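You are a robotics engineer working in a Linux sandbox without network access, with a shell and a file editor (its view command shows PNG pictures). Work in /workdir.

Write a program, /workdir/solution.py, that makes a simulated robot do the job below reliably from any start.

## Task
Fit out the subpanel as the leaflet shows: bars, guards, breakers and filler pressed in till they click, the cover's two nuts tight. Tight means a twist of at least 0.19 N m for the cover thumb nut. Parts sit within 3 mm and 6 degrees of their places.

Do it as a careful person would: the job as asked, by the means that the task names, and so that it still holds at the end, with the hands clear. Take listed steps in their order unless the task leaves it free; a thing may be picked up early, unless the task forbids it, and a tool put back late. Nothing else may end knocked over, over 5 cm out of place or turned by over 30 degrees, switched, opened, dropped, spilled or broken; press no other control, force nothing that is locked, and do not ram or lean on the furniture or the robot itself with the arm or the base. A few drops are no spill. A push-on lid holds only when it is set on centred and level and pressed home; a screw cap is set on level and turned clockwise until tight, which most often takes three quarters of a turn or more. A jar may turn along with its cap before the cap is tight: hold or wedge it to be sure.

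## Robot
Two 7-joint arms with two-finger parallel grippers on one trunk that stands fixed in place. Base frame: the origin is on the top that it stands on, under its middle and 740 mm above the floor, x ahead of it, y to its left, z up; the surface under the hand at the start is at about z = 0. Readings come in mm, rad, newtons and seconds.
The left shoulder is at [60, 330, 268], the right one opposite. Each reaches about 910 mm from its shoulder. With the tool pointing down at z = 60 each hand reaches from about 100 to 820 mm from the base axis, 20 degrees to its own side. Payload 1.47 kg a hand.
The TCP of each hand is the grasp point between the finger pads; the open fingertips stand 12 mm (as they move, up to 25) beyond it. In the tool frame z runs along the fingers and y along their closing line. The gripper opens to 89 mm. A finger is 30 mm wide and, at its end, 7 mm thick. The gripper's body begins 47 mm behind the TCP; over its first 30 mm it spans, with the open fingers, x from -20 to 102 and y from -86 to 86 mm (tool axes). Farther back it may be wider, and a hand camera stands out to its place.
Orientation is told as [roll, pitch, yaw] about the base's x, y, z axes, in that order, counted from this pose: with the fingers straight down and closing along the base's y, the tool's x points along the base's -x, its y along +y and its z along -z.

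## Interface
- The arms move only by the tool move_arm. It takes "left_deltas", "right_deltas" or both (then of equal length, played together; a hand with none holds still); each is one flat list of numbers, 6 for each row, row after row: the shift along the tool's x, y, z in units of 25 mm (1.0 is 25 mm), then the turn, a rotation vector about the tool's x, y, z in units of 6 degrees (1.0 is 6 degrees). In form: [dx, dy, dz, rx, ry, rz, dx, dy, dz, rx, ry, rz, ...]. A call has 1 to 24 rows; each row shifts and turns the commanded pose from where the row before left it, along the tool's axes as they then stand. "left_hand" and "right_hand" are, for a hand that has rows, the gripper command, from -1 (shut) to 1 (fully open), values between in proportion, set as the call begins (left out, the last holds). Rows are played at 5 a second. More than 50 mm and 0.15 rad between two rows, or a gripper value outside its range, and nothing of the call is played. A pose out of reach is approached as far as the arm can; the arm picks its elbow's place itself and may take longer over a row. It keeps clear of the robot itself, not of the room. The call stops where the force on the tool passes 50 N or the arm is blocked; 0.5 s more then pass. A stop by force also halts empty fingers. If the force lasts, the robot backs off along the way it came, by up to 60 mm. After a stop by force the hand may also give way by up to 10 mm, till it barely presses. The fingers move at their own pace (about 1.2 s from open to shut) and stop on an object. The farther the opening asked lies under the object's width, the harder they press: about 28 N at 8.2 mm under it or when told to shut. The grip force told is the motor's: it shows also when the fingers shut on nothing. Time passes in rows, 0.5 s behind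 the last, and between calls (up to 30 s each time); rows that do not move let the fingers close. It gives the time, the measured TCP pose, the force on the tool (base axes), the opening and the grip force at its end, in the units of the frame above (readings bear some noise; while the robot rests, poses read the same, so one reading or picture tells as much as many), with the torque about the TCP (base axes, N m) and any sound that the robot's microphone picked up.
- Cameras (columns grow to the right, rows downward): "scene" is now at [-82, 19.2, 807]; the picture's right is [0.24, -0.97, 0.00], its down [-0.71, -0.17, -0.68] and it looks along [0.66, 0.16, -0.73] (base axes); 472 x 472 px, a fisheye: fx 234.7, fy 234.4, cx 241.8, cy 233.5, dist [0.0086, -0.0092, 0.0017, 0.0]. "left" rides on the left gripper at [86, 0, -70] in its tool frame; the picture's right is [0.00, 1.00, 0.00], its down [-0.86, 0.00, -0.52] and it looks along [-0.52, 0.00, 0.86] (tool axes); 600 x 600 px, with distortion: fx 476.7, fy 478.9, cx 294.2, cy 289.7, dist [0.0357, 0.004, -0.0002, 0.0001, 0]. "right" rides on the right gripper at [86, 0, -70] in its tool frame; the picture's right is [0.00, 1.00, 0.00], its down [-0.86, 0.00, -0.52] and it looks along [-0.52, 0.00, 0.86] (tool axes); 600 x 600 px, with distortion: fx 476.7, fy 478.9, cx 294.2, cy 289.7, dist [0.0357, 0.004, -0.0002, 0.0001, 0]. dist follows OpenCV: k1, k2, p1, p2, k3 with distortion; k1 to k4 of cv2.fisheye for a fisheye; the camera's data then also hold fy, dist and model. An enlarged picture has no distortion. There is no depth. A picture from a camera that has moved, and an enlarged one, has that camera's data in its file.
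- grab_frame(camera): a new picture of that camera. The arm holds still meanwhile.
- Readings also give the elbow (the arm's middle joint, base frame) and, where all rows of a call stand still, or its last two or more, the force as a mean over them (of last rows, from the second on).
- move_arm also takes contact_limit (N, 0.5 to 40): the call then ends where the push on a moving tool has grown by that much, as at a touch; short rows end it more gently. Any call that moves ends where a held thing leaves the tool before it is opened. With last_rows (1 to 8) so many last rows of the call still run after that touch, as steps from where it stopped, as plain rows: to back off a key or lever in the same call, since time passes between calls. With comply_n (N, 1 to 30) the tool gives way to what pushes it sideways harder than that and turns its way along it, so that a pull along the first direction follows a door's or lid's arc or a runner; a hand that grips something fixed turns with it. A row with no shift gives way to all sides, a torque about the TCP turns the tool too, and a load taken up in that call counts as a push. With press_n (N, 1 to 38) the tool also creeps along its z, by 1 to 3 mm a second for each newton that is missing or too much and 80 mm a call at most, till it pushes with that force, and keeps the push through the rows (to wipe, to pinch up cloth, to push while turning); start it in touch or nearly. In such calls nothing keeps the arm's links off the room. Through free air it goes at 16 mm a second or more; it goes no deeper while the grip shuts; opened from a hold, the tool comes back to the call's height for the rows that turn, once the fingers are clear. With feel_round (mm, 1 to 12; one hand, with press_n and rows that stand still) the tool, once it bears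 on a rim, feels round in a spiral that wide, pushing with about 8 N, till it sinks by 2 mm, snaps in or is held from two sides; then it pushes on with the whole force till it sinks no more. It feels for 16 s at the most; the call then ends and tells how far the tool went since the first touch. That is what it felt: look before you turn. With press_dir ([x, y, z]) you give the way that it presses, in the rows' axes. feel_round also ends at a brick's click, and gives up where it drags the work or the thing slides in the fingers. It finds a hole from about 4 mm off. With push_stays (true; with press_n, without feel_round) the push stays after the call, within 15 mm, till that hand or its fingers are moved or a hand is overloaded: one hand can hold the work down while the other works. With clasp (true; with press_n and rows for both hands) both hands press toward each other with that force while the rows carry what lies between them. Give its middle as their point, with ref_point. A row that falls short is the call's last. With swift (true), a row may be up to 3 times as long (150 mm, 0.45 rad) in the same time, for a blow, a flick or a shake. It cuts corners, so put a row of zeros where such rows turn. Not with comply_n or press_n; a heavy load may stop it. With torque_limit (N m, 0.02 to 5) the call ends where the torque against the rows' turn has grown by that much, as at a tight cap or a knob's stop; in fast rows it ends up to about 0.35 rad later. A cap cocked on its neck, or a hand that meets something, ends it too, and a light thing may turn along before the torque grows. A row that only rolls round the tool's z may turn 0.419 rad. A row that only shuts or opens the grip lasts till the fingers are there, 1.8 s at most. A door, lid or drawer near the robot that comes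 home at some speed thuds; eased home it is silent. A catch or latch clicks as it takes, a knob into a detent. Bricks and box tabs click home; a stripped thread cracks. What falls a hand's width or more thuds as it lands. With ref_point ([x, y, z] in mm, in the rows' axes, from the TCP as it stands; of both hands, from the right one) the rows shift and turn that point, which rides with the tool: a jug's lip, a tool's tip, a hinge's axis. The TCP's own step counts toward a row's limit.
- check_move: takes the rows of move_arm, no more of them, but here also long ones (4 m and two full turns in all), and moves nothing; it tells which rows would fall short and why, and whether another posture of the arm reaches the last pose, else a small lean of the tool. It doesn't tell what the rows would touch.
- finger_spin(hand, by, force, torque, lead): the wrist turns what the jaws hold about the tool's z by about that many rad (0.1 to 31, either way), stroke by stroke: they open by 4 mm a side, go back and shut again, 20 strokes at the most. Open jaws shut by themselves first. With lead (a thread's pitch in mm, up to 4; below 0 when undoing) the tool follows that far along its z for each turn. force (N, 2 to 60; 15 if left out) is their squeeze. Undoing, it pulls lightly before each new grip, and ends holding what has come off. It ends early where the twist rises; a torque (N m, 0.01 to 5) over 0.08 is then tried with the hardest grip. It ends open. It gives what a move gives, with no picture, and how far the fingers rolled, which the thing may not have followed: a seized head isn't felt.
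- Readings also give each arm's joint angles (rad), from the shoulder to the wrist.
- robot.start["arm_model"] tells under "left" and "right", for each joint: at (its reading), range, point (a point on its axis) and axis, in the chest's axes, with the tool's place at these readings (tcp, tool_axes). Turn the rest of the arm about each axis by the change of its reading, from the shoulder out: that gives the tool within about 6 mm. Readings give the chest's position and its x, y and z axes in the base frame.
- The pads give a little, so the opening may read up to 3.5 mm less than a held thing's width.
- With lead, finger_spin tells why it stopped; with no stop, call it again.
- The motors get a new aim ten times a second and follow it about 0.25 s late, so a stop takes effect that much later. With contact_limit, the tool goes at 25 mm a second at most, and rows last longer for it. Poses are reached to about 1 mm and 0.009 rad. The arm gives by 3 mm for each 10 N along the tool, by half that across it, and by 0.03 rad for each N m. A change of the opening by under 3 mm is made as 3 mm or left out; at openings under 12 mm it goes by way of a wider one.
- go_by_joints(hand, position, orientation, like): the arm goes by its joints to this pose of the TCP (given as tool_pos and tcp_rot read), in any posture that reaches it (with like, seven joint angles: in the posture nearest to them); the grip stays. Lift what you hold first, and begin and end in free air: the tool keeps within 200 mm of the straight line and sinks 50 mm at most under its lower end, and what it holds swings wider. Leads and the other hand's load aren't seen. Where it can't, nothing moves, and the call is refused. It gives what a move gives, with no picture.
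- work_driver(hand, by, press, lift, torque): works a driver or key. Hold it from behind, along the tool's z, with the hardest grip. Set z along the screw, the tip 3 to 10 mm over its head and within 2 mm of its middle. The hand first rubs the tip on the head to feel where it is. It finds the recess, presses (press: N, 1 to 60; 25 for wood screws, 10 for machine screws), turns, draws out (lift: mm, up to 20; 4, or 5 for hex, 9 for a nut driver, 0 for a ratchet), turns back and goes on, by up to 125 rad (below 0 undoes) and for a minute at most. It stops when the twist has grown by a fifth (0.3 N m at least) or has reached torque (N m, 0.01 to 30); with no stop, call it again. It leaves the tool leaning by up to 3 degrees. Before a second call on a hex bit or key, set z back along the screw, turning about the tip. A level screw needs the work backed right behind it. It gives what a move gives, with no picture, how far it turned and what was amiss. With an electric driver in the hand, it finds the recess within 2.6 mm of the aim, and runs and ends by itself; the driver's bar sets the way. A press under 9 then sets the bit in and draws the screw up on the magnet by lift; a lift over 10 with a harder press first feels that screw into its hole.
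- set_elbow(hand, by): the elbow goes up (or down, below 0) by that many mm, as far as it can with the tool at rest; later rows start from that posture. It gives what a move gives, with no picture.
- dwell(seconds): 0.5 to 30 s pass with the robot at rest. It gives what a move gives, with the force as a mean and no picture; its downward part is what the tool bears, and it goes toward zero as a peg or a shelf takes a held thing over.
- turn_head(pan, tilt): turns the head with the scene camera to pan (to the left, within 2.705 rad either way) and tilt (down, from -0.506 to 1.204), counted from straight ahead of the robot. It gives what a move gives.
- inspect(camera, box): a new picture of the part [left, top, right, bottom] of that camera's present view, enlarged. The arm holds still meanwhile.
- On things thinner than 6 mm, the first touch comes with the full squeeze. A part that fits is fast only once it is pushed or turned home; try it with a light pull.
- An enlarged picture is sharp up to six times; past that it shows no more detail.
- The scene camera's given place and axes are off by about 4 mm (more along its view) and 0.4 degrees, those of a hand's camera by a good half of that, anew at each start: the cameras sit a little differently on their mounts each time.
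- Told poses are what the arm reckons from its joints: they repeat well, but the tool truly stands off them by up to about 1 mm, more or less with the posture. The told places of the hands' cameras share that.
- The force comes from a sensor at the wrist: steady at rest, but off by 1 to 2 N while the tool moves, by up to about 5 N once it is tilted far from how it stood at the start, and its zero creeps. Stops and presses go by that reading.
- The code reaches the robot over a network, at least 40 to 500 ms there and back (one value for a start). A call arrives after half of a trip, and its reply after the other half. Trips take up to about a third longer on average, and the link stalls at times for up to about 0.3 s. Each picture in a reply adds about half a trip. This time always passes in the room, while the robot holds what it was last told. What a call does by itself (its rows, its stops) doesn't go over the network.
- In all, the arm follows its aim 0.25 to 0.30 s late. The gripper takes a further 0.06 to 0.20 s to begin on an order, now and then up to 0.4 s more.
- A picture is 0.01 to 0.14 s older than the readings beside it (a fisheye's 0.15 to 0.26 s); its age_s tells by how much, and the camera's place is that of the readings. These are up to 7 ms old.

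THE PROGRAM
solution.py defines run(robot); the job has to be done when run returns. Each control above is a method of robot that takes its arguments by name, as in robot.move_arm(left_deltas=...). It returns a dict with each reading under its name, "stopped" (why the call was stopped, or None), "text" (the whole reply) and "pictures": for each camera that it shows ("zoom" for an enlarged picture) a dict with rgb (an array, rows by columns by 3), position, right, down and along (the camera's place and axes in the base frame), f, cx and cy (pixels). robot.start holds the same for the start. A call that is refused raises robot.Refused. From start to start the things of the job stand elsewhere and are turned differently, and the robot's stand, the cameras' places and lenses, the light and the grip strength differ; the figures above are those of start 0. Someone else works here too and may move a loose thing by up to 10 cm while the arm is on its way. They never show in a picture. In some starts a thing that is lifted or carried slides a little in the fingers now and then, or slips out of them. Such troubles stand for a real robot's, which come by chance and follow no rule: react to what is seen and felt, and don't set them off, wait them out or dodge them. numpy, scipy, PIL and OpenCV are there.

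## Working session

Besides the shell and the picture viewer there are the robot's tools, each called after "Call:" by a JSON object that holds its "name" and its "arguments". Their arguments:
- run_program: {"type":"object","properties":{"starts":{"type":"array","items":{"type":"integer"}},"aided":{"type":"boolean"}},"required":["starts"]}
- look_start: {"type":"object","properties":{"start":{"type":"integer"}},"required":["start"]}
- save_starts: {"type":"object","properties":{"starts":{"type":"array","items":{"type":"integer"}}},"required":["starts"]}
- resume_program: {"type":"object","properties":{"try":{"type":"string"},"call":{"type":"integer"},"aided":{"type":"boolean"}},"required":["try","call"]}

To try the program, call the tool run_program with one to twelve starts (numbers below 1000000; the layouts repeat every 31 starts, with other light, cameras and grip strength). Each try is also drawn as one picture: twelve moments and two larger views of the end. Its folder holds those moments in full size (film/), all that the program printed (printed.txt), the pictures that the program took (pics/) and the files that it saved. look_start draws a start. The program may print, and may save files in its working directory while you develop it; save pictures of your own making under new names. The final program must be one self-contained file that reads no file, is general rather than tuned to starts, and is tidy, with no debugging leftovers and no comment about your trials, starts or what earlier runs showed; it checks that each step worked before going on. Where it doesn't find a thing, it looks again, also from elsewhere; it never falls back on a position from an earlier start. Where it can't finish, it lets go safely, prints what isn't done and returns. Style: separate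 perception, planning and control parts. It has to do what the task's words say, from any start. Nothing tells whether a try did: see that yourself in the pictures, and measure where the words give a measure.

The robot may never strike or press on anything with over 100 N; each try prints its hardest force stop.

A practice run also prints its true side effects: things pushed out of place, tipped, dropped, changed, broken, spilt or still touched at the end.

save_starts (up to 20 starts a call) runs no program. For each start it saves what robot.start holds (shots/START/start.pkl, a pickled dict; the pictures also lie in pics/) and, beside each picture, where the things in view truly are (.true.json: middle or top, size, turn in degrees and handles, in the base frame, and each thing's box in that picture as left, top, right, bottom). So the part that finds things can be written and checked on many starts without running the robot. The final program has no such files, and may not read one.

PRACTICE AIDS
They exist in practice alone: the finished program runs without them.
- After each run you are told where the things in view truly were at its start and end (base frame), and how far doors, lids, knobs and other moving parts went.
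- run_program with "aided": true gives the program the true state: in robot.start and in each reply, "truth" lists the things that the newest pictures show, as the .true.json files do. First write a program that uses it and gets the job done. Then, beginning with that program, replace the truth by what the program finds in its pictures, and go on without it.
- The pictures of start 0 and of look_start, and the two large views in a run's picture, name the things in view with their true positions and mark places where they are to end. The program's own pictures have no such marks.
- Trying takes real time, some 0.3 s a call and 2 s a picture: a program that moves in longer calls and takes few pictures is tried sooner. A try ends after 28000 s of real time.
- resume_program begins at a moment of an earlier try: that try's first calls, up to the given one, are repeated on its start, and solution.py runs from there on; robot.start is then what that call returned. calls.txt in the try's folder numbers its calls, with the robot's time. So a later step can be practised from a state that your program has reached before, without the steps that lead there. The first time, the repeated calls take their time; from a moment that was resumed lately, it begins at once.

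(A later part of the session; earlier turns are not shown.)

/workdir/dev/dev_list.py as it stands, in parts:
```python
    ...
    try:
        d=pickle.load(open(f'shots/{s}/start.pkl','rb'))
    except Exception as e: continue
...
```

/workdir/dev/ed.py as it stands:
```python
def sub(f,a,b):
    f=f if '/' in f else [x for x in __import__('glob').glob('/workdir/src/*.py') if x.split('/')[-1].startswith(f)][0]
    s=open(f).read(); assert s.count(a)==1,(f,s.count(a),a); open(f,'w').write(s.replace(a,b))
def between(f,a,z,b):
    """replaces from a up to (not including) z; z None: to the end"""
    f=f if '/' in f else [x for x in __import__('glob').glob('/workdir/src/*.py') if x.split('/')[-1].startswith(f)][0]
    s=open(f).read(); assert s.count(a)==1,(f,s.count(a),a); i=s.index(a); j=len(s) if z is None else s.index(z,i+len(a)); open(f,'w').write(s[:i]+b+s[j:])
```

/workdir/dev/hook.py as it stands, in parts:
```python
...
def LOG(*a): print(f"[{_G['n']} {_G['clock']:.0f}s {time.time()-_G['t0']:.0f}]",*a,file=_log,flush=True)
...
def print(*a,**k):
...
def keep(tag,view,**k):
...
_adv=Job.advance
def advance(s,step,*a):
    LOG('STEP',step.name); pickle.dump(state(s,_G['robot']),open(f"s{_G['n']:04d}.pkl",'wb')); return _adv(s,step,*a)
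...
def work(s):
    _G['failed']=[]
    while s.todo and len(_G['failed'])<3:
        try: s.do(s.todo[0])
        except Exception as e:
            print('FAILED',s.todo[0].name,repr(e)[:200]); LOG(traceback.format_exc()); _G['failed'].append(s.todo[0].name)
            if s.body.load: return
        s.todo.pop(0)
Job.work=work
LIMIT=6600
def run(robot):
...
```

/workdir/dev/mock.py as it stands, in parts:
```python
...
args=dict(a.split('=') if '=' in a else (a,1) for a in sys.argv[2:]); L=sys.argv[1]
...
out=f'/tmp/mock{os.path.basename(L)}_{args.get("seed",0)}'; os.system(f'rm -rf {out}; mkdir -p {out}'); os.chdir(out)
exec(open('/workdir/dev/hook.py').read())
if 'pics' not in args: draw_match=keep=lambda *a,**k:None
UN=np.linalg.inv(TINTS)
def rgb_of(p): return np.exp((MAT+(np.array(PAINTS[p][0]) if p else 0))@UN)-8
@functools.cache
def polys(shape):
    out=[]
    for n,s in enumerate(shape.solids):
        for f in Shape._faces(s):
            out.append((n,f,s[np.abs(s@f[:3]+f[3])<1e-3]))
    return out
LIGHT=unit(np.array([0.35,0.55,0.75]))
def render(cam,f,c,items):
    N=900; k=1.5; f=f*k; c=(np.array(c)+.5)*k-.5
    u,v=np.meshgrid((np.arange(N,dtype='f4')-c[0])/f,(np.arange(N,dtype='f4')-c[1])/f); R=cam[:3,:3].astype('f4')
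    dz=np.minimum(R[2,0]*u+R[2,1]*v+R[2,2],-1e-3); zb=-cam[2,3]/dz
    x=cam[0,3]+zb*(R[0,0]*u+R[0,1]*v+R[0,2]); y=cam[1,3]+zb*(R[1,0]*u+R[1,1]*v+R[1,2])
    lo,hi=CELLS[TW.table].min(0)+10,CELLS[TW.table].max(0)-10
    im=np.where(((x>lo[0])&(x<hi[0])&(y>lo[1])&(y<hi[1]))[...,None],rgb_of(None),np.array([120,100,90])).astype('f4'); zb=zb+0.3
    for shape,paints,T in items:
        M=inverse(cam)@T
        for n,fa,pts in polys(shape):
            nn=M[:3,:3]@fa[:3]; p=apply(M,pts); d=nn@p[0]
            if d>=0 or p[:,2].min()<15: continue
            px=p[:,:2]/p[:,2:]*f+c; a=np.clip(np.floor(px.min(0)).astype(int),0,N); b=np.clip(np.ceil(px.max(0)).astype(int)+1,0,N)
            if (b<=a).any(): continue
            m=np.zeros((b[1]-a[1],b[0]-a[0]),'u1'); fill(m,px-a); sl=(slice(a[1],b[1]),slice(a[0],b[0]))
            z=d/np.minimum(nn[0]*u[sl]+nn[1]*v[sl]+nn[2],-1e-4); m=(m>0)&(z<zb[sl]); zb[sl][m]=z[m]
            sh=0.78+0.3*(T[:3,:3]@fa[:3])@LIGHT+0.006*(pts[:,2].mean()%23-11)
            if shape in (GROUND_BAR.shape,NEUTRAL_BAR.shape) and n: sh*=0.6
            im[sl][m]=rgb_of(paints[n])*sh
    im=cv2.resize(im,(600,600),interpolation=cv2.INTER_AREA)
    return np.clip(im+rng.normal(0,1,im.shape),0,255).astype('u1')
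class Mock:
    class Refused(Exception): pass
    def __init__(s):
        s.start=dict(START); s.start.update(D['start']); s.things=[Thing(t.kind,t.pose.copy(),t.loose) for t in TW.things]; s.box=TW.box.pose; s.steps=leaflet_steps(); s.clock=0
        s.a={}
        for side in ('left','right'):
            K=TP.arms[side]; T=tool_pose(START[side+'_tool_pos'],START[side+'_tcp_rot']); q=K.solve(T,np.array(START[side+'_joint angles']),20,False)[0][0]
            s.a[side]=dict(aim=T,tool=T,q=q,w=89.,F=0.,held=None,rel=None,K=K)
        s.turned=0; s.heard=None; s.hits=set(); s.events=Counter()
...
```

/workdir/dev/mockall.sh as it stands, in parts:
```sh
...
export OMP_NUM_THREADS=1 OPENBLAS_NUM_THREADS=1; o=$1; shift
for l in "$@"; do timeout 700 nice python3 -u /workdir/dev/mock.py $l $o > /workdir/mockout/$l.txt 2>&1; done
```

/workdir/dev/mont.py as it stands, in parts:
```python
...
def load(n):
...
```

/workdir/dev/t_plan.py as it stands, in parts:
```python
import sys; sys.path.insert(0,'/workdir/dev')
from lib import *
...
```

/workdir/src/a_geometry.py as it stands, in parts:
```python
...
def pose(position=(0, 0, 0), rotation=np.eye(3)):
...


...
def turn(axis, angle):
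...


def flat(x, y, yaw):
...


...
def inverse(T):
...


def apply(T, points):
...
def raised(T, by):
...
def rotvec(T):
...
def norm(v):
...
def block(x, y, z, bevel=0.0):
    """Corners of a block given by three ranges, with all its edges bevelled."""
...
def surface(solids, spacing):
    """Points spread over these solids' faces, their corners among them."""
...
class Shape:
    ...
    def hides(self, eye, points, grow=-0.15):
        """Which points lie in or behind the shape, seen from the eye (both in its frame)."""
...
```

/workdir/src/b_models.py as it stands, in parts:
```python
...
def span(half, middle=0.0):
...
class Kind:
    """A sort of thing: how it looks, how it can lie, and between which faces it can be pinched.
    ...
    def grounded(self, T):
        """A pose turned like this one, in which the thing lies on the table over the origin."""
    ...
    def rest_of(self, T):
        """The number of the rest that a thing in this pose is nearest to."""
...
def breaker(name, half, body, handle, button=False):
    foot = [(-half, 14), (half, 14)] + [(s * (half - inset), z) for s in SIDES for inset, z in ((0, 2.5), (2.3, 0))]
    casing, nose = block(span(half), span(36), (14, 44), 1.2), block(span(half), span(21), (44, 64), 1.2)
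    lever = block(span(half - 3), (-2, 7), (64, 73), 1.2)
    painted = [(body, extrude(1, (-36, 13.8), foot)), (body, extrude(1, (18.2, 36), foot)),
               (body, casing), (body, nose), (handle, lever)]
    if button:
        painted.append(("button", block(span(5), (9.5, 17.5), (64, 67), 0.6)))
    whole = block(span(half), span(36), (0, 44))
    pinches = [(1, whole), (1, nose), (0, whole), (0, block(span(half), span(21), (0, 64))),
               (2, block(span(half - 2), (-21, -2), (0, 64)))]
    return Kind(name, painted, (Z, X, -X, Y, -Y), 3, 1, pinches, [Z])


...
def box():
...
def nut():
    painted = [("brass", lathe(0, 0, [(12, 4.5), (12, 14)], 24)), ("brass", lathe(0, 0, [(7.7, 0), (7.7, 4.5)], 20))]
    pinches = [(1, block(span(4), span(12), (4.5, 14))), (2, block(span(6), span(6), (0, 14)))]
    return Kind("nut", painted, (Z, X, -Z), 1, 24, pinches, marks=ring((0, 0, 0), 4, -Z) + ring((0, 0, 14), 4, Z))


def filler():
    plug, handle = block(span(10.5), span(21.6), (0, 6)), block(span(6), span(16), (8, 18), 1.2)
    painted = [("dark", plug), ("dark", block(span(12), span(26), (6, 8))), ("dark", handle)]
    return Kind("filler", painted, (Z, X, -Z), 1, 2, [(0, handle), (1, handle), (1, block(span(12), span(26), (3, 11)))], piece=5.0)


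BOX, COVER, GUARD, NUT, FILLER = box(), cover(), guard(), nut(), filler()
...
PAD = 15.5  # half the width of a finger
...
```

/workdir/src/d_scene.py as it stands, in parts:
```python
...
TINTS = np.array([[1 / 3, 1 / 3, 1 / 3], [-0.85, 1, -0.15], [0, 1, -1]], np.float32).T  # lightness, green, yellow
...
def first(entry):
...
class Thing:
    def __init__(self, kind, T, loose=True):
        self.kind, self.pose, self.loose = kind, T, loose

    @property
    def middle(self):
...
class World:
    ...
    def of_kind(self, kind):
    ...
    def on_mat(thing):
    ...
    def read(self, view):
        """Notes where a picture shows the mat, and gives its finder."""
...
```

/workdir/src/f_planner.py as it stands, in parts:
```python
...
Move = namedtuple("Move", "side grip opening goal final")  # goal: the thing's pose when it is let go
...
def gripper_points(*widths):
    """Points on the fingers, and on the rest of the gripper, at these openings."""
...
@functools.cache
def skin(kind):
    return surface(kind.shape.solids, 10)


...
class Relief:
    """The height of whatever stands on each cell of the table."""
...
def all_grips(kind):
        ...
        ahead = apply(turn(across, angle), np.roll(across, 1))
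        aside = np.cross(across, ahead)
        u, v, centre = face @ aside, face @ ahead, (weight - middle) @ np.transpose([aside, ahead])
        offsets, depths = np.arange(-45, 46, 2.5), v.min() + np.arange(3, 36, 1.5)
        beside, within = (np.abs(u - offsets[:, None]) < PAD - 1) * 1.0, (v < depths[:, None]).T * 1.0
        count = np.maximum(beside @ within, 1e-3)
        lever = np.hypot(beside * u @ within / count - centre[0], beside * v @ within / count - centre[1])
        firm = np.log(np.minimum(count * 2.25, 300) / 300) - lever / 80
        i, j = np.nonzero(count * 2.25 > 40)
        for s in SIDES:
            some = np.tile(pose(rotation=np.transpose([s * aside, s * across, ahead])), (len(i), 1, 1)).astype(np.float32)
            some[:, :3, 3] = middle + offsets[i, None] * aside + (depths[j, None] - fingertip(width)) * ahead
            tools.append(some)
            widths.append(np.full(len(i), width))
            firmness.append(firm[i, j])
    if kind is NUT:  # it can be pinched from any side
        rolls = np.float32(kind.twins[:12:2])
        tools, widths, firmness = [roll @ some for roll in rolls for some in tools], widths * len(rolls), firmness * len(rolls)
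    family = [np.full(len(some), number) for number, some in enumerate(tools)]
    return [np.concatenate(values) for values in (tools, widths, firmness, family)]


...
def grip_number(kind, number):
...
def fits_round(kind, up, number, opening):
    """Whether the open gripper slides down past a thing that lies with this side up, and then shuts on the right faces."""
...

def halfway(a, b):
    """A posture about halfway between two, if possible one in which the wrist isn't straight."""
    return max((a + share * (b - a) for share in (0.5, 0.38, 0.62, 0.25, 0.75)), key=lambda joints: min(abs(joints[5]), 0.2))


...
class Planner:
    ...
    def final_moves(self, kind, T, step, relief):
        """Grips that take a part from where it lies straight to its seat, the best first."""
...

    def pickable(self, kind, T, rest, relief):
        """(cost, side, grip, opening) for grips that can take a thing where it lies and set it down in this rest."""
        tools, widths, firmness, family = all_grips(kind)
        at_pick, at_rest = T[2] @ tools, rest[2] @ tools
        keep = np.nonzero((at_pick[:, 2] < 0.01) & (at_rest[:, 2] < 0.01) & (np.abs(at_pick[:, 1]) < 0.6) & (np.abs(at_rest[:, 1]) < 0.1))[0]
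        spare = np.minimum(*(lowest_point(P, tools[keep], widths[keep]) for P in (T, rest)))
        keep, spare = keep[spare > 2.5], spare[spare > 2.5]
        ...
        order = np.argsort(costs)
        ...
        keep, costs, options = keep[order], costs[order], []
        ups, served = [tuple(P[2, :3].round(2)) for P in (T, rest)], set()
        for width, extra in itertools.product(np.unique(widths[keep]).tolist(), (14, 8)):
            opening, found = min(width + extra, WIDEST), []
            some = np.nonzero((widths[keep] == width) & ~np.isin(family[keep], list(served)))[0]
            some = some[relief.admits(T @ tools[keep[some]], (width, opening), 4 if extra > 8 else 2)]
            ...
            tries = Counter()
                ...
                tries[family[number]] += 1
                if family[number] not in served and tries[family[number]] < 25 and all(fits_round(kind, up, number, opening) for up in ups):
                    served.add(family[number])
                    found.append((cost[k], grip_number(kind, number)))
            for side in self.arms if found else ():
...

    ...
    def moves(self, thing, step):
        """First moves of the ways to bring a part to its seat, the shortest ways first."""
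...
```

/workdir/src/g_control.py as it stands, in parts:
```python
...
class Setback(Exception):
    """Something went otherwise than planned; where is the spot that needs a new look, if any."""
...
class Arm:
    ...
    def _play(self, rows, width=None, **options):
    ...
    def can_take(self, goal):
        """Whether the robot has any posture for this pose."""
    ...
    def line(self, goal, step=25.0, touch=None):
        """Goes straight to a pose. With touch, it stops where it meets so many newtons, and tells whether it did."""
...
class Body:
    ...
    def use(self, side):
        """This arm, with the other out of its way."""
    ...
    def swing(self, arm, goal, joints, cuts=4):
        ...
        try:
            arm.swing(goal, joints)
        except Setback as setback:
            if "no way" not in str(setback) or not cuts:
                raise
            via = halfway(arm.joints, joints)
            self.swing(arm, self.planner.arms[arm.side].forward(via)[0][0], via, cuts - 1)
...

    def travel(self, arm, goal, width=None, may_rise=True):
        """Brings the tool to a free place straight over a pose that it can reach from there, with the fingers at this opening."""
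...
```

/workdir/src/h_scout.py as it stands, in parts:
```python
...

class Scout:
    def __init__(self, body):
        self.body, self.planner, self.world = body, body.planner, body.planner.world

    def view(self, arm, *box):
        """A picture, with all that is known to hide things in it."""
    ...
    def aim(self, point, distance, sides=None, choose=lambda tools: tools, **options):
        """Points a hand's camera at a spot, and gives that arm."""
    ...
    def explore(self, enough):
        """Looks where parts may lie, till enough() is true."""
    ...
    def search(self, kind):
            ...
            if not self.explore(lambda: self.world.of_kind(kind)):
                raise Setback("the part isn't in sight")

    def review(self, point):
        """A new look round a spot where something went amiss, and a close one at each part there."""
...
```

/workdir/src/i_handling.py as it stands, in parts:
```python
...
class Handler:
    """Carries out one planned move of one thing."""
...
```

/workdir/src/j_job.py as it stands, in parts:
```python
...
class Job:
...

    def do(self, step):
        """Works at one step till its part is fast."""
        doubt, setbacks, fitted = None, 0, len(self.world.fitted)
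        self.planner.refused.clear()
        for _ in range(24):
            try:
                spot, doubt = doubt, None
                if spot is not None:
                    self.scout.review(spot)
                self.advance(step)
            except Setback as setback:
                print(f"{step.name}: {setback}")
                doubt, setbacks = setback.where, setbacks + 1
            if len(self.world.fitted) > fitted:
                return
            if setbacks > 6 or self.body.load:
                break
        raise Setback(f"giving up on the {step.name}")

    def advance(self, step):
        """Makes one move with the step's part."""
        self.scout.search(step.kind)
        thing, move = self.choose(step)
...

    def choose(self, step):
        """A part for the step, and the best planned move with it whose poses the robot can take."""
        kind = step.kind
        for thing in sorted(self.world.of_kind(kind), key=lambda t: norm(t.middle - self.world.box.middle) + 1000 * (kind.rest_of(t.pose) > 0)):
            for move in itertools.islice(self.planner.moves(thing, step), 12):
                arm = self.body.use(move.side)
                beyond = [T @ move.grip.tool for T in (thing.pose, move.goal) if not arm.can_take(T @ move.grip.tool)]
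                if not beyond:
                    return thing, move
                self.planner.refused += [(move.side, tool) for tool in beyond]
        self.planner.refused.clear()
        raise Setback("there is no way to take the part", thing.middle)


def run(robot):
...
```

```bash
cd /workdir; export OMP_NUM_THREADS=1 OPENBLAS_NUM_THREADS=1; grep FOUND runs/029_*/log.txt | cut -c1-260; cat > /tmp/e.py <<'E'
import sys; sys.path.insert(0,'/workdir/dev')
from ed import *
sub('b_','''    pinches = [(1, whole), (1, nose), (0, whole), (0, block(span(half), span(21), (0, 64))),
               (2, block(span(half - 2), (-21, -2), (0, 64)))]
''','''    pinches = [(1, whole), (1, nose), (0, whole), (0, block(span(half), span(21), (0, 64)))]
    pinches += [(2, block(span(half - 2), ys, (0, top))) for ys, top in (((-21, -2), 64), ((-2, 7), 73), ((-36, -22), 44), ((22, 36), 44))]
''')
sub('b_','(Z, X, -Z), 1, 24, pinches','(Z, X, -Z), 1, 36, pinches')
sub('f_','kind.twins[:12:2]','kind.twins[:18:3]')
sub('f_','''        i, j = np.nonzero(count * 2.25 > 40)
''','''        i, j = np.nonzero(count > min(18, 0.5 * len(face)))
''')
sub('f_','''    def pickable(self, kind, T, rest, relief):
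        """(cost, side, grip, opening) for grips that can take a thing where it lies and set it down in this rest."""
''','''    def pickable(self, kind, T, rest, relief, each=1):
        """(cost, side, grip, opening) for grips that can take a thing where it lies and set it down in this rest.

        So many grips are tried from each direction.
        """
''')
sub('f_','''for P in (T, rest)], set()''','''for P in (T, rest)], Counter()''')
sub('f_','''~np.isin(family[keep], list(served)))[0]''','''~np.isin(family[keep], [n for n in served if served[n] == each]))[0]''')
sub('f_','''                if family[number] not in served and tries[family[number]] < 25 and all(fits_round(kind, up, number, opening) for up in ups):
                    served.add(family[number])
''','''                if served[family[number]] < each and tries[family[number]] < 25 and all(fits_round(kind, up, number, opening) for up in ups):
                    served[family[number]] += 1
''')
between('f_','        @functools.cache\n        def options(key):',None,'''        @functools.cache
        def options(key, each):
            T = np.reshape(key, (4, 4))
            found = [(cost + 0.3 * (number > 0) + 0.3 * (number == kind.rest_of(T)), number, rest, *way)
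                     for number, rest in rests for cost, *way in self.pickable(kind, T, rest, relief, each)[:6]]
            return sorted(found, key=first)

        def search(T, left, each=1):
            if not left:
                yield from self.final_moves(kind, T, step, relief)
                return
            patience = 24 if left == 1 else 3
            for _, number, rest, side, grip, opening in options(tuple(T.flat), each):
                tried, places = [], self.places(side, kind, rest, grip, opening, apply(T, kind.middle), relief)
                for goal in places if failures[number, left] < patience else ():
                    if failures[number, left] >= patience or len(tried) >= patience / 2:
                        break
                    if all(norm(goal[:3, 3] - other[:3, 3]) > 80 or np.abs(goal - other)[:3, :3].max() > 0.4 for other in tried):
                        tried.append(goal)
                        if next(search(goal, left - 1), None):
                            yield Move(side, grip, opening, goal, False)
                        else:
                            failures[number, left] += 1

        for each, detours in ((1, 0), (1, 1), (1, 2), (1, 3), (8, 1), (8, 2), (8, 3)):
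            failures.clear()
            yield from search(thing.pose, detours, each)

    def moves_away(self, thing, point):
        """Moves that take a part, as it lies, out of the way of a point."""
        kind, relief = thing.kind, Relief(self.world, thing)
        rest = kind.grounded(thing.pose)
        for _, side, grip, opening in self.pickable(kind, thing.pose, rest, relief)[:4]:
            goal = next((T for T in self.places(side, kind, rest, grip, opening, thing.middle, relief) if norm(T[:3, 3] - point) > 190), None)
            if goal is not None:
                yield Move(side, grip, opening, goal, False)
''')
E
python3 /tmp/e.py; python3 dev/t_plan.py 1 16 & python3 dev/t_plan.py 25 5; wait
```

```text
runs/029_start31/log.txt:[58 146s 575] FOUND Counter({'red breaker': 2, 'blue breaker': 2, 'nut': 2, 'guard': 2, 'cover': 1, 'ground fault breaker': 1, 'filler': 1, 'main breaker': 1, 'neutral bar': 1, 'ground bar': 1})
runs/029_start33/log.txt:[58 148s 567] FOUND Counter({'red breaker': 2, 'blue breaker': 2, 'guard': 2, 'nut': 2, 'cover': 1, 'filler': 1, 'main breaker': 1, 'ground fault breaker': 1, 'neutral bar': 1, 'ground bar': 1})
runs/029_start35/log.txt:[56 124s 519] FOUND Counter({'blue breaker': 2, 'red breaker': 2, 'nut': 2, 'guard': 2, 'cover': 1, 'ground fault breaker': 1, 'filler': 1, 'main breaker': 1, 'ground bar': 1, 'neutral bar': 1})
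runs/029_start36/log.txt:[60 122s 496] FOUND Counter({'red breaker': 2, 'guard': 2, 'blue breaker': 2, 'nut': 2, 'cover': 1, 'ground fault breaker': 1, 'ground bar': 1, 'neutral bar': 1, 'main breaker': 1, 'filler': 1})
runs/029_start37/log.txt:[61 151s 602] FOUND Counter({'red breaker': 2, 'blue breaker': 2, 'nut': 2, 'guard': 2, 'cover': 1, 'neutral bar': 1, 'ground fault breaker': 1, 'ground bar': 1, 'main breaker': 1, 'filler': 1})
runs/029_start38/log.txt:[55 127s 500] FOUND Counter({'red breaker': 2, 'blue breaker': 2, 'guard': 2, 'nut': 2, 'cover': 1, 'ground fault breaker': 1, 'filler': 1, 'ground bar': 1, 'main breaker': 1, 'neutral bar': 1})
runs/029_start39/log.txt:[56 130s 493] FOUND Counter({'red breaker': 2, 'blue breaker': 2, 'guard': 2, 'nut': 2, 'cover': 1, 'filler': 1, 'ground fault breaker': 1, 'neutral bar': 1, 'main breaker': 1, 'ground bar': 1})
runs/029_start40/log.txt:[62 153s 623] FOUND Counter({'red breaker': 2, 'guard': 2, 'blue breaker': 2, 'nut': 2, 'cover': 1, 'main breaker': 1, 'ground fault breaker': 1, 'neutral bar': 1, 'filler': 1, 'ground bar': 1})
runs/029_start41/log.txt:[54 134s 503] FOUND Counter({'blue breaker': 2, 'red breaker': 2, 'guard': 2, 'nut': 2, 'cover': 1, 'filler': 1, 'ground bar': 1, 'neutral bar': 1, 'ground fault breaker': 1, 'main breaker': 1})
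runs/029_start42/log.txt:[55 120s 486] FOUND Counter({'red breaker': 2, 'guard': 2, 'blue breaker': 2, 'nut': 2, 'cover': 1, 'main breaker': 1, 'ground bar': 1, 'filler': 1, 'neutral bar': 1, 'ground fault breaker': 1})
runs/029_start43/log.txt:[61 167s 593] FOUND Counter({'blue breaker': 2, 'red breaker': 2, 'guard': 2, 'nut': 2, 'cover': 1, 'ground bar': 1, 'filler': 1, 'ground fault breaker': 1, 'main breaker': 1, 'neutral bar': 1})
runs/029_start44/log.txt:[57 130s 489] FOUND Counter({'red breaker': 2, 'guard': 2, 'nut': 2, 'blue breaker': 2, 'cover': 1, 'ground fault breaker': 1, 'filler': 1, 'ground bar': 1, 'neutral bar': 1, 'main breaker': 1})
1 ground[2:-7>83/w16 0:-30>60/w13 F^]17s neutral[2:-7>83/w16 ^2:52>52/w13 ^F]15s main[4:-30>60/w73 0:-38>52/w50 F]15s red[^0:52>-38/w72 F] nut[^F] filler[FAIL(142,391 r0)] moves 23 76s
25 ground[1:-0>-0/w16 2:-7>83/w16 0:60>-30/w13 F^]27s neutral[2:-7>83/w16 2:52>52/w13 F]16s red[1:23>23/w72 0:-23>67/w72 F]12s moves 27 91s
16 ground[R2:-7>83/w16 0:75>-15/w13 F]12s neutral[2:-7>83/w16 RF] main[0:-38>52/w72 F]8s blue[^0:-38>52/w72 F] ground[1:-30>-30/w72 0:60>-30/w72 F]13s nut[RF] moves 25 61s
5 ground[2:45>-45/w16 ^0:52>-38/w13 RF]10s neutral[2:-7>83/w16 ^F] guard[^0:0>0/w22 F] blue[1:-7>-7/w44 0:-23>67/w72 F] blue[^0:52>-38/w72 F] red[1:38>38/w72 0:-23>67/w72 F] cover[RF] nut[F^] moves 26 61s
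```

```bash
cd /workdir; export OMP_NUM_THREADS=1 OPENBLAS_NUM_THREADS=1; cat > /tmp/e.py <<'E'
import sys; sys.path.insert(0,'/workdir/dev')
from ed import *
sub('f_','''        i, j = np.nonzero(count > min(18, 0.5 * len(face)))
''','''        proud = skin(kind, 2) - middle  # what stands out over the faces has to stay clear of the fingers
        proud = proud[np.abs(proud @ across) > width / 2 + 1]
        clash = (np.abs(proud @ aside - offsets[:, None]) < PAD + 2.5) * 1.0 @ ((proud @ ahead)[:, None] < depths + 2.5)
        i, j = np.nonzero((count > min(18, 0.5 * len(face))) & (clash == 0))
''')
sub('f_','''def skin(kind):
    return surface(kind.shape.solids, 10)''','''def skin(kind, spacing=10):
    return surface(kind.shape.solids, spacing)''')
between('f_','@functools.cache\ndef nearly_shut','def halfway','''@functools.cache
def fits_round(kind, up, number, opening):
    """Whether the open gripper slides down past a thing that lies with this side up."""
    outside = apply(grip_number(kind, number).tool, np.vstack(gripper_points(opening)))
    outside = outside[norm(np.cross(outside - kind.middle, up)) < kind.radius + 5]
    return not kind.shape.hides(1e5 * np.array(up), outside, 2).any()


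''')
E
python3 /tmp/e.py; python3 dev/t_plan.py 1 16 & python3 dev/t_why.py 1,142,391;  python3 dev/t_plan.py 0; wait
```

```text
1 filler [142.64 391.25   9.  ] rest 0 r foot 103 in box frame [ -30.6  -187.73    9.  ]
   w12 y-172           ..|.|tt          
   w12 y   8           tt|.|..          
   w32 y -82            .|.|.           
   w32 y  98            .|.|.           
   w52 y -82        ....t|t|...... ..   
   w52 y  98        .....|.|...... ..   
  rest 0 []
  rest 1 []
  rest 2 []
0 ground[2:-7>83/w16 ^0:52>-38/w13 F]13s neutral[2:-15>75/w16 ^F] guard[^0:7>7/w22 F] main[0:-30>60/w72 F]9s red[^0:52>-38/w72 F] moves 25 58s
1 ground[2:-7>83/w16 0:-30>60/w13 F^]17s neutral[2:-7>83/w16 ^2:52>52/w13 ^F]15s main[4:-30>60/w73 0:-38>52/w50 F]12s red[^0:52>-38/w72 F] nut[^F] filler[FAIL(142,391 r0)] moves 23 70s
16 ground[R2:-7>83/w16 0:75>-15/w13 F]12s neutral[2:-7>83/w16 RF] blue[^0:-38>52/w72 F] ground[1:-30>-30/w72 0:60>-30/w72 F]11s nut[RF] moves 25 54s
```

```bash
cd /workdir; export OMP_NUM_THREADS=1 OPENBLAS_NUM_THREADS=1; cat > /tmp/e.py <<'E'
import sys; sys.path.insert(0,'/workdir/dev')
from ed import *
sub('b_','''    return Kind("filler", painted, (Z, X, -Z), 1, 2, [(0, handle), (1, handle), (1, block(span(12), span(26), (3, 11)))], piece=5.0)''',
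'''    pinches = [(axis, solid) for axis in (0, 1) for solid in (handle, block(span(12), span(26), (4, 10)))]
    return Kind("filler", painted, (Z, X, -Z), 1, 2, pinches, piece=5.0)''')
E
python3 /tmp/e.py; python3 dev/t_why.py 1,142,391 & python3 dev/t_plan.py 1; wait
```

```text
1 filler [142.64 391.25   9.  ] rest 0 r foot 103 in box frame [ -30.6  -187.73    9.  ]
   w12 y-172           ..|.|tt          
   w12 y   8           tt|.|..          
   w24 y-172          ...|t|Lkk         
   w24 y   8          kkL|t|...     .   
   w32 y -82            .|.|.           
   w32 y  98            .|.|.           
   w52 y -82          ...|t|...         
   w52 y  98          ...|.|...         
  rest 0 [('left', -7, 24.0), ('left', 7, 24.0)]
  rest 1 []
  rest 2 []
1 ground[2:-7>83/w16 0:-30>60/w13 F^]15s neutral[2:-7>83/w16 ^2:52>52/w13 ^F]14s main[4:-30>60/w73 0:-38>52/w50 F]10s red[^0:52>-38/w72 F] nut[^F] filler[^0:-7>-7/w24 F] moves 25 66s
```

```bash
cd /workdir; cat > /tmp/e.py <<'E'
import sys; sys.path.insert(0,'/workdir/dev')
from ed import *
sub('d_','''        self.kind, self.pose, self.loose = kind, T, loose
''','''        self.kind, self.pose, self.loose = kind, T, loose
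        self.troubles = 0  # how often it couldn't be taken
''')
between('j_','    def do(self, step):','    def advance','''    def do(self, step):
        """Works at one step till its part is fast."""
        doubt, setbacks, fitted = None, 0, len(self.world.fitted)
        self.planner.refused.clear()
        for _ in range(30):
            try:
                spot, doubt = doubt, None
                if spot is not None:
                    self.scout.review(spot)
                if setbacks == 4:  # the right part may yet lie elsewhere
                    self.scout.explore(lambda: False)
                self.advance(step)
            except Setback as setback:
                print(f"{step.name}: {setback}")
                doubt, setbacks = setback.where, setbacks + 1
            if len(self.world.fitted) > fitted:
                return
            if setbacks > 9:
                break
        raise Setback(f"giving up on the {step.name}")

''')
sub('j_','''        except Setback as setback:
            if isinstance(setback, Obstacle):
''','''        except Setback as setback:
            thing.troubles += 1
            if isinstance(setback, Obstacle):
''')
between('j_','    def choose(self, step):','\n\ndef run','''    def choose(self, step):
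        """The best planned move whose poses the robot can take, and the part that it moves."""
        def bother(thing):
            return thing.troubles // 2, self.world.on_mat(thing), step.kind.rest_of(thing.pose) > 0, norm(thing.middle - self.world.box.middle)
        things = sorted(self.world.of_kind(step.kind), key=bother)
        for thing, move in self.planner.choices(things, step):
            arm = self.body.use(move.side)
            beyond = [T @ move.grip.tool for T in (thing.pose, move.goal) if not arm.can_take(T @ move.grip.tool)]
            if not beyond:
                return thing, move
            self.planner.refused += [(move.side, tool) for tool in beyond]
        self.planner.refused.clear()
        raise Setback("there is no way to take the part", things[0].middle)
''')
open('/workdir/src/f_planner.py','a').write('''
    def choices(self, things, step):
        """(part, move) for first moves with one of these parts; then for moves that clear the room round the first."""
        for thing in things:
            yield from ((thing, move) for move in itertools.islice(self.moves(thing, step), 12))
        point = things[0].middle
        for other in sorted(self.world.things, key=lambda other: norm(other.middle - point)):
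            if other.loose and other is not things[0] and norm(other.middle - point) < other.kind.radius + 70:
                yield from ((other, move) for move in self.moves_away(other, point))
''')
E
python3 /tmp/e.py; cat > dev/exp12.py <<'E'

# forced drops over the box, with pictures
FIRST=@FIRST@
class Enough(BaseException): pass
_lineup=Handler.line_up; _rng=np.random.default_rng(int.from_bytes(os.urandom(2),'big'))
def box_views(job,tag,about):
    views=[]; sc=job.scout
    def most_different(tools): return sorted(tools,key=lambda tool:-min((norm(rotvec(inverse(v.tool)@tool)) for v in views),default=0))
    for tilt in (0.0,0.5,0.45,0.55,0.4):
        try:
            arm=sc.aim(about,300,['left'],most_different,tilts=(tilt,)); v=sc.view(arm); views.append(v); keep(tag,v,about=about)
        except Setback as e: LOG('no view',e)
def line_up(s):
    job=_G['job']; k=14-len(job.todo); first=FIRST[str(_G['robot'].start['right_tool_pos'])]
    if k<first: return _lineup(s)
    if k==10 and first!=10: raise Enough()
    arm=s.arm; load=s.body.load; goal=s.move.goal; box=job.world.box.pose
    off=box[:3,3]-goal[:3,3]; off[2]=0
    m=apply(goal,s.kind.middle); P=pose(m+off*_rng.uniform(0,0.7)+np.append(_rng.normal(0,12,2),0))@flat(0,0,_rng.normal(0,0.35 if s.kind is not COVER else 0.12))@pose(-m)@goal
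    tool=P@inverse(load.pose); tool=tool@turn(Y,_rng.normal(0,0.15))
    low=apply(tool@load.pose,s.kind.shape.corners)[:,2].min(); tool=raised(tool,(_rng.uniform(70,100) if k==first and k<5 else _rng.uniform(103,115))-low)
    s.body.travel(arm,tool); arm.line(tool,5,8); arm.grip(89); s.body.load=None; arm._play([[0]*6]*8)
    LOG('FORCED DROP',s.kind.name,tool[:3,3])
    box_views(job,'drop',np.append((tool[:2,3]+box[:2,3])/2,40)); LOG('TRUTH',[o for o in _G['truth'] if norm(np.array(o['centre'])[:2]-box[:2,3])<200])
    if k>=first+2 or k in (9,10,13): raise Enough()
    job.todo.pop(0); raise Next()
class Next(BaseException): pass
Handler.line_up=line_up
_work=Job.work
def work2(s):
    while True:
        try: return _work(s)
        except Next: continue
        except Enough: return
Job.work=work2
E
```

```text
(no output)
```

Call:
{"name": "save_starts", "arguments": {"starts": [45,46,47,48,49,50,51,56,63,66,71,72]}}

```text
shots/45: start.pkl, pics/000_scene.true.json, pics/000_right.true.json, pics/000_left.true.json
shots/46: start.pkl, pics/000_scene.true.json, pics/000_right.true.json, pics/000_left.true.json
shots/47: start.pkl, pics/000_scene.true.json, pics/000_right.true.json, pics/000_left.true.json
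shots/48: start.pkl, pics/000_scene.true.json, pics/000_right.true.json, pics/000_left.true.json
shots/49: start.pkl, pics/000_scene.true.json, pics/000_right.true.json, pics/000_left.true.json
shots/50: start.pkl, pics/000_scene.true.json, pics/000_right.true.json, pics/000_left.true.json
shots/51: start.pkl, pics/000_scene.true.json, pics/000_right.true.json, pics/000_left.true.json
shots/56: start.pkl, pics/000_scene.true.json, pics/000_right.true.json, pics/000_left.true.json
shots/63: start.pkl, pics/000_scene.true.json, pics/000_right.true.json, pics/000_left.true.json
shots/66: start.pkl, pics/000_scene.true.json, pics/000_right.true.json, pics/000_left.true.json
shots/71: start.pkl, pics/000_scene.true.json, pics/000_right.true.json, pics/000_left.true.json
shots/72: start.pkl, pics/000_scene.true.json, pics/000_right.true.json, pics/000_left.true.json
```

```bash
cd /workdir; export OMP_NUM_THREADS=1 OPENBLAS_NUM_THREADS=1; python3 - <<'E'
import pickle
plan={45:0,46:1,47:3,48:4,49:5,50:7,51:9,56:10,63:13,66:12,71:13,72:11}
F={str(pickle.load(open(f'shots/{s}/start.pkl','rb'))['right_tool_pos']):k for s,k in plan.items()}; print(len(F),F)
s=open('dev/exp12.py').read(); open('/tmp/exp12.py','w').write(s.replace('@FIRST@',repr(F)))
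open('/tmp/exp12m.py','w').write(s.replace('@FIRST@','__import__("collections").defaultdict(lambda:4)'))
m=open('dev/mock.py').read()
if "'extra'" not in m: open('dev/mock.py','w').write(m.replace("UN=np.linalg.inv(TINTS)","if 'extra' in args: exec(open(args['extra']).read())\nUN=np.linalg.inv(TINTS)"))
E
(timeout 500 python3 dev/mock.py 3 skip=4 extra=/tmp/exp12m.py > /tmp/mo1.txt 2>&1 &); timeout 560 python3 dev/mock.py 7 slip=0.15 slide=0.2 move=0.1 seed=1 2>&1 | tail -30 | cut -c1-200; echo; tail -20 /tmp/mo1.txt | cut -c1-200
```

```text
12 {'[390.5, 31.1, 331.9]': 0, '[459.3, 56.9, 272.0]': 1, '[461.5, -33.0, 373.2]': 3, '[414.0, -422.3, 330.6]': 4, '[382.5, -83.3, 317.4]': 5, '[376.8, -106.0, 335.3]': 7, '[318.5, 35.7, 376.8]': 9, '[462.5, 3.9, 348.6]': 10, '[384.0, 76.5, 348.0]': 13, '[513.4, 7.8, 276.0]': 12, '[462.6, 15.2, 348.6]': 13, '[383.8, 77.2, 300.4]': 11}
blue breaker in bay 3: the part slipped out of the fingers
MOCK slip blue breaker [576.68 382.37  12.  ]
blue breaker in bay 3: the part slipped out of the fingers
MOCK moved blue breaker [679.05 282.21  12.  ]
blue breaker in bay 3: the part has moved
MOCK HIT gripper on table 1.0 [552.15 306.69  33.09] guarded
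MOCK slip cover [ 352.7  -329.58   11.  ]
cover: the part slipped out of the fingers
MOCK moved cover [ 334.37 -378.44   11.  ]
cover: the part has moved
MOCK slip nut [329.88 338.     7.  ]
far nut: the part slipped out of the fingers
MOCK HIT load on cover 0.8 [ 386.41 -157.04  101.86] guarded
MOCK let go high nut 69.88353494886412
MOCK set down on something nut
far nut: the part doesn't go home
far nut: the part has moved
near nut: the part isn't in sight
near nut: the part isn't in sight
near nut: the part isn't in sight
near nut: the part isn't in sight
near nut: the part isn't in sight
near nut: the part isn't in sight
near nut: the part isn't in sight
near nut: the part isn't in sight
near nut: the part isn't in sight
near nut: the part isn't in sight
FAILED near nut Setback('giving up on the near nut')
left 0 failed ['near nut'] calls 1214 clock 2862.0675761797397 real 434
MOCK END 7 loose: ['nut'] cpu 436

MOCK let go high main breaker 78.6902788441154
MOCK set down on something main breaker
MOCK let go high blue breaker 105.35953766969014
MOCK set down on something blue breaker
MOCK let go high blue breaker 111.80096438985537
MOCK set down on something blue breaker
Not done: blue breaker in bay 6
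Not done: red breaker in bay 4
Not done: red breaker in bay 5
Not done: ground fault breaker in bay 7
Not done: cover
Not done: far nut
Not done: near nut
Not done: filler
left 8 failed [] calls 224 clock 341.1344103213825 real 55
MOCK END 3 loose: ['main breaker', 'blue breaker', 'nut', 'ground fault breaker', 'red breaker', 'red breaker', 'nut', 'blue breaker', 'filler'] cpu 56
```

```bash
cd /workdir; grep -B14 -A6 "HIT load on cover" /tmp/mock7_1/log.txt | cut -c1-200; cat > /tmp/e.py <<'E'
import sys; sys.path.insert(0,'/workdir/dev')
from ed import *
sub('h_','''                raise Setback("the part isn't in sight")
''','''                raise Lost("the part isn't in sight")
''')
sub('h_','''class Scout:
''','''class Lost(Setback):
    """A part is found nowhere."""


class Scout:
''')
sub('j_','''                doubt, setbacks = setback.where, setbacks + 1
''','''                doubt, setbacks = setback.where, setbacks + (5 if isinstance(setback, Lost) else 1)
''')
sub('/workdir/dev/hook.py','LIMIT=6600','LIMIT=6200')
sub('/workdir/dev/hook.py','len(_G[\'failed\'])<3','len(_G[\'failed\'])<2')
E
python3 /tmp/e.py
```

```text
[745 1260s 181]  identify 0.65 nut rest 0 [329.18 338.55]
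[746 1261s 183]  identify 0.64 nut rest 0 [330.53 337.57]
[746 1261s 183]  reviewed [359.4 316.3  79.2] [('filler', 0, array([294.08, 255.9 ,   9.  ])), ('nut', 0, array([214.55, 399.36,   7.  ])), ('nut', 0, array([330.25, 337.75,   7.  ]))] []
[746 1261s 183] STEP far nut
[748 1261s 184] MOVE nut left from [330.25 337.75   7.  ] r0 final lean 0>0 w 24/38 to [ 385.15 -156.82   70.  ]
[749 1263s 184]    move_arm l {'left_hand': -0.15} p [378.1 283.9 235.6] F [0. 0. 0.] M [0 0 0] w 38.0  
[752 1273s 184]    move_arm l {'contact_limit': 8} p [330.2 337.7  48.6] F [0. 0. 0.] M [0 0 0] w 38.0  
[753 1274s 184]  pregrasp nut [-0.33 -2.03 -1.26 -0.02  0.    0.  ] sup 0.58 seen 21
[755 1277s 185]    move_arm l {'contact_limit': 8} p [329.9 335.7  27.7] F [0. 0. 0.] M [0 0 0] w 38.0  
[756 1279s 185]    move_arm l {'left_hand': -0.73} p [329.9 335.7  27.7] F [0. 0. 0.] M [0 0 0] w 23.2  
[758 1281s 185] MOCK slide
[760 1286s 185]    move_arm l {'contact_limit': 8} p [ 385.1 -156.8  115.7] F [0. 0. 0.] M [0 0 0] w 23.2  
[761 1287s 186]  in hand nut [ 1.83  0.06  1.72 -0.    1.6   0.  ] sup 0.57 seen 17 [0.14 0.2  1.01]
[761 1287s 186]  box fit [-0.1  -0.13  0.22  1.01  0.02 -1.01] sup 0.73 seen 187
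[763 1288s 186] MOCK HIT load on cover 0.8 [ 386.41 -157.04  101.86] guarded
[763 1290s 186]    move_arm l {'contact_limit': 4} p [ 386.4 -157.   102.4] F [0.  0.  4.1] M [0 0 0] w 23.2  the force on the tool changed by as much as was asked
[763 1290s 186]  TOUCH True [-0.01  0.04  4.5 ] False
[764 1290s 186] MOCK let go high nut 69.88353494886412
[764 1290s 186] MOCK set down on something nut
[764 1292s 186]    move_arm l {'left_hand': -0.28} p [ 386.4 -157.   102.4] F [0. 0. 0.] M [0 0 0] w 32.0  
[766 1354s 186]    finger_spin l {'by': 31, 'force': 15, 'torque': 0.26, 'lead': 1.0} p [ 385.  -157.   105.1] F [0. 0. 0.] M [0 0 0] w 34  
```

```bash
cd /workdir; ls; ls dev src runs; wc -l src/*; ls -la /tmp/exp12.py dev/exp12.py; cat /tmp/exp12.py
```

```text
data
dev
mockout
pics
runs
shots
solution.py
src
src_bak1
src_bak2
src_bak3
src_bak4
start0
states
dev:
base.py
build.py
carry.py
data.py
dev_list.py
dev_list2.py
dimfit.py
ed.py
exp1.py
exp10.py
exp11.py
exp12.py
exp2.py
exp3.py
exp4.py
exp5.py
exp6.py
exp7.py
exp8.py
exp9.py
hook.py
ids.py
kin.py
lg.sh
lib.py
mock.py
mockall.sh
mont.py
pic.py
sweep.py
t_detect.py
t_hand.py
t_leaf.py
t_plan.py
t_why.py
tri.py
x_ctl.py
xbuild.sh

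runs:
002_start1
004_start3
005_start3
006_start3
007_start5
008_start0
008_start1
008_start10
008_start11
008_start2
008_start3
008_start4
008_start5
008_start6
008_start7
008_start8
008_start9
009_start12
009_start13
009_start14
009_start15
009_start16
009_start17
009_start18
009_start19
009_start20
009_start21
010_start22
010_start23
010_start24
010_start25
010_start26
010_start27
010_start28
010_start29
010_start30
011_start3
012_start3
013_start3
014_start3
015_start17
016_start3
017_start3
018_start3
018_start34
018_start65
019_start3
019_start34
019_start65
021_start127
021_start3
021_start34
021_start65
021_start96
022_start127
022_start3
022_start34
022_start65
022_start96
023_start0
023_start1
023_start10
023_start11
023_start12
023_start2
023_start4
023_start5
023_start6
023_start7
023_start8
023_start9
024_start1
025_start13
025_start14
025_start15
025_start16
025_start17
025_start18
025_start19
025_start20
025_start21
025_start22
025_start23
025_start24
026_start25
026_start26
026_start27
026_start28
026_start29
026_start3
026_start30
027_start0
027_start1
027_start2
027_start3
027_start4
027_start5
028_start0
028_start1
028_start2
028_start3
028_start4
028_start5
029_start31
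029_start33
029_start35
029_start36
029_start37
029_start38
029_start39
029_start40
029_start41
029_start42
029_start43
029_start44
030_start19
031_start35
032_start35

src:
a_geometry.py
b_models.py
c_matching.py
d_scene.py
e_kinematics.py
f_planner.py
g_control.py
h_scout.py
i_handling.py
j_job.py
   177 src/a_geometry.py
   211 src/b_models.py
   184 src/c_matching.py
   425 src/d_scene.py
    77 src/e_kinematics.py
   435 src/f_planner.py
   206 src/g_control.py
   184 src/h_scout.py
   189 src/i_handling.py
    98 src/j_job.py
  2186 total
-rw-r--r-- 1 agent agent 2222 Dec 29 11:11 /tmp/exp12.py
-rw-r--r-- 1 agent agent 1896 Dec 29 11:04 dev/exp12.py

# forced drops over the box, with pictures
FIRST={'[390.5, 31.1, 331.9]': 0, '[459.3, 56.9, 272.0]': 1, '[461.5, -33.0, 373.2]': 3, '[414.0, -422.3, 330.6]': 4, '[382.5, -83.3, 317.4]': 5, '[376.8, -106.0, 335.3]': 7, '[318.5, 35.7, 376.8]': 9, '[462.5, 3.9, 348.6]': 10, '[384.0, 76.5, 348.0]': 13, '[513.4, 7.8, 276.0]': 12, '[462.6, 15.2, 348.6]': 13, '[383.8, 77.2, 300.4]': 11}
class Enough(BaseException): pass
_lineup=Handler.line_up; _rng=np.random.default_rng(int.from_bytes(os.urandom(2),'big'))
def box_views(job,tag,about):
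    views=[]; sc=job.scout
    def most_different(tools): return sorted(tools,key=lambda tool:-min((norm(rotvec(inverse(v.tool)@tool)) for v in views),default=0))
    for tilt in (0.0,0.5,0.45,0.55,0.4):
        try:
            arm=sc.aim(about,300,['left'],most_different,tilts=(tilt,)); v=sc.view(arm); views.append(v); keep(tag,v,about=about)
        except Setback as e: LOG('no view',e)
def line_up(s):
    job=_G['job']; k=14-len(job.todo); first=FIRST[str(_G['robot'].start['right_tool_pos'])]
    if k<first: return _lineup(s)
    if k==10 and first!=10: raise Enough()
    arm=s.arm; load=s.body.load; goal=s.move.goal; box=job.world.box.pose
    off=box[:3,3]-goal[:3,3]; off[2]=0
    m=apply(goal,s.kind.middle); P=pose(m+off*_rng.uniform(0,0.7)+np.append(_rng.normal(0,12,2),0))@flat(0,0,_rng.normal(0,0.35 if s.kind is not COVER else 0.12))@pose(-m)@goal
    tool=P@inverse(load.pose); tool=tool@turn(Y,_rng.normal(0,0.15))
    low=apply(tool@load.pose,s.kind.shape.corners)[:,2].min(); tool=raised(tool,(_rng.uniform(70,100) if k==first and k<5 else _rng.uniform(103,115))-low)
    s.body.travel(arm,tool); arm.line(tool,5,8); arm.grip(89); s.body.load=None; arm._play([[0]*6]*8)
    LOG('FORCED DROP',s.kind.name,tool[:3,3])
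    box_views(job,'drop',np.append((tool[:2,3]+box[:2,3])/2,40)); LOG('TRUTH',[o for o in _G['truth'] if norm(np.array(o['centre'])[:2]-box[:2,3])<200])
    if k>=first+2 or k in (9,10,13): raise Enough()
    job.todo.pop(0); raise Next()
class Next(BaseException): pass
Handler.line_up=line_up
_work=Job.work
def work2(s):
    while True:
        try: return _work(s)
        except Next: continue
        except Enough: return
Job.work=work2
```

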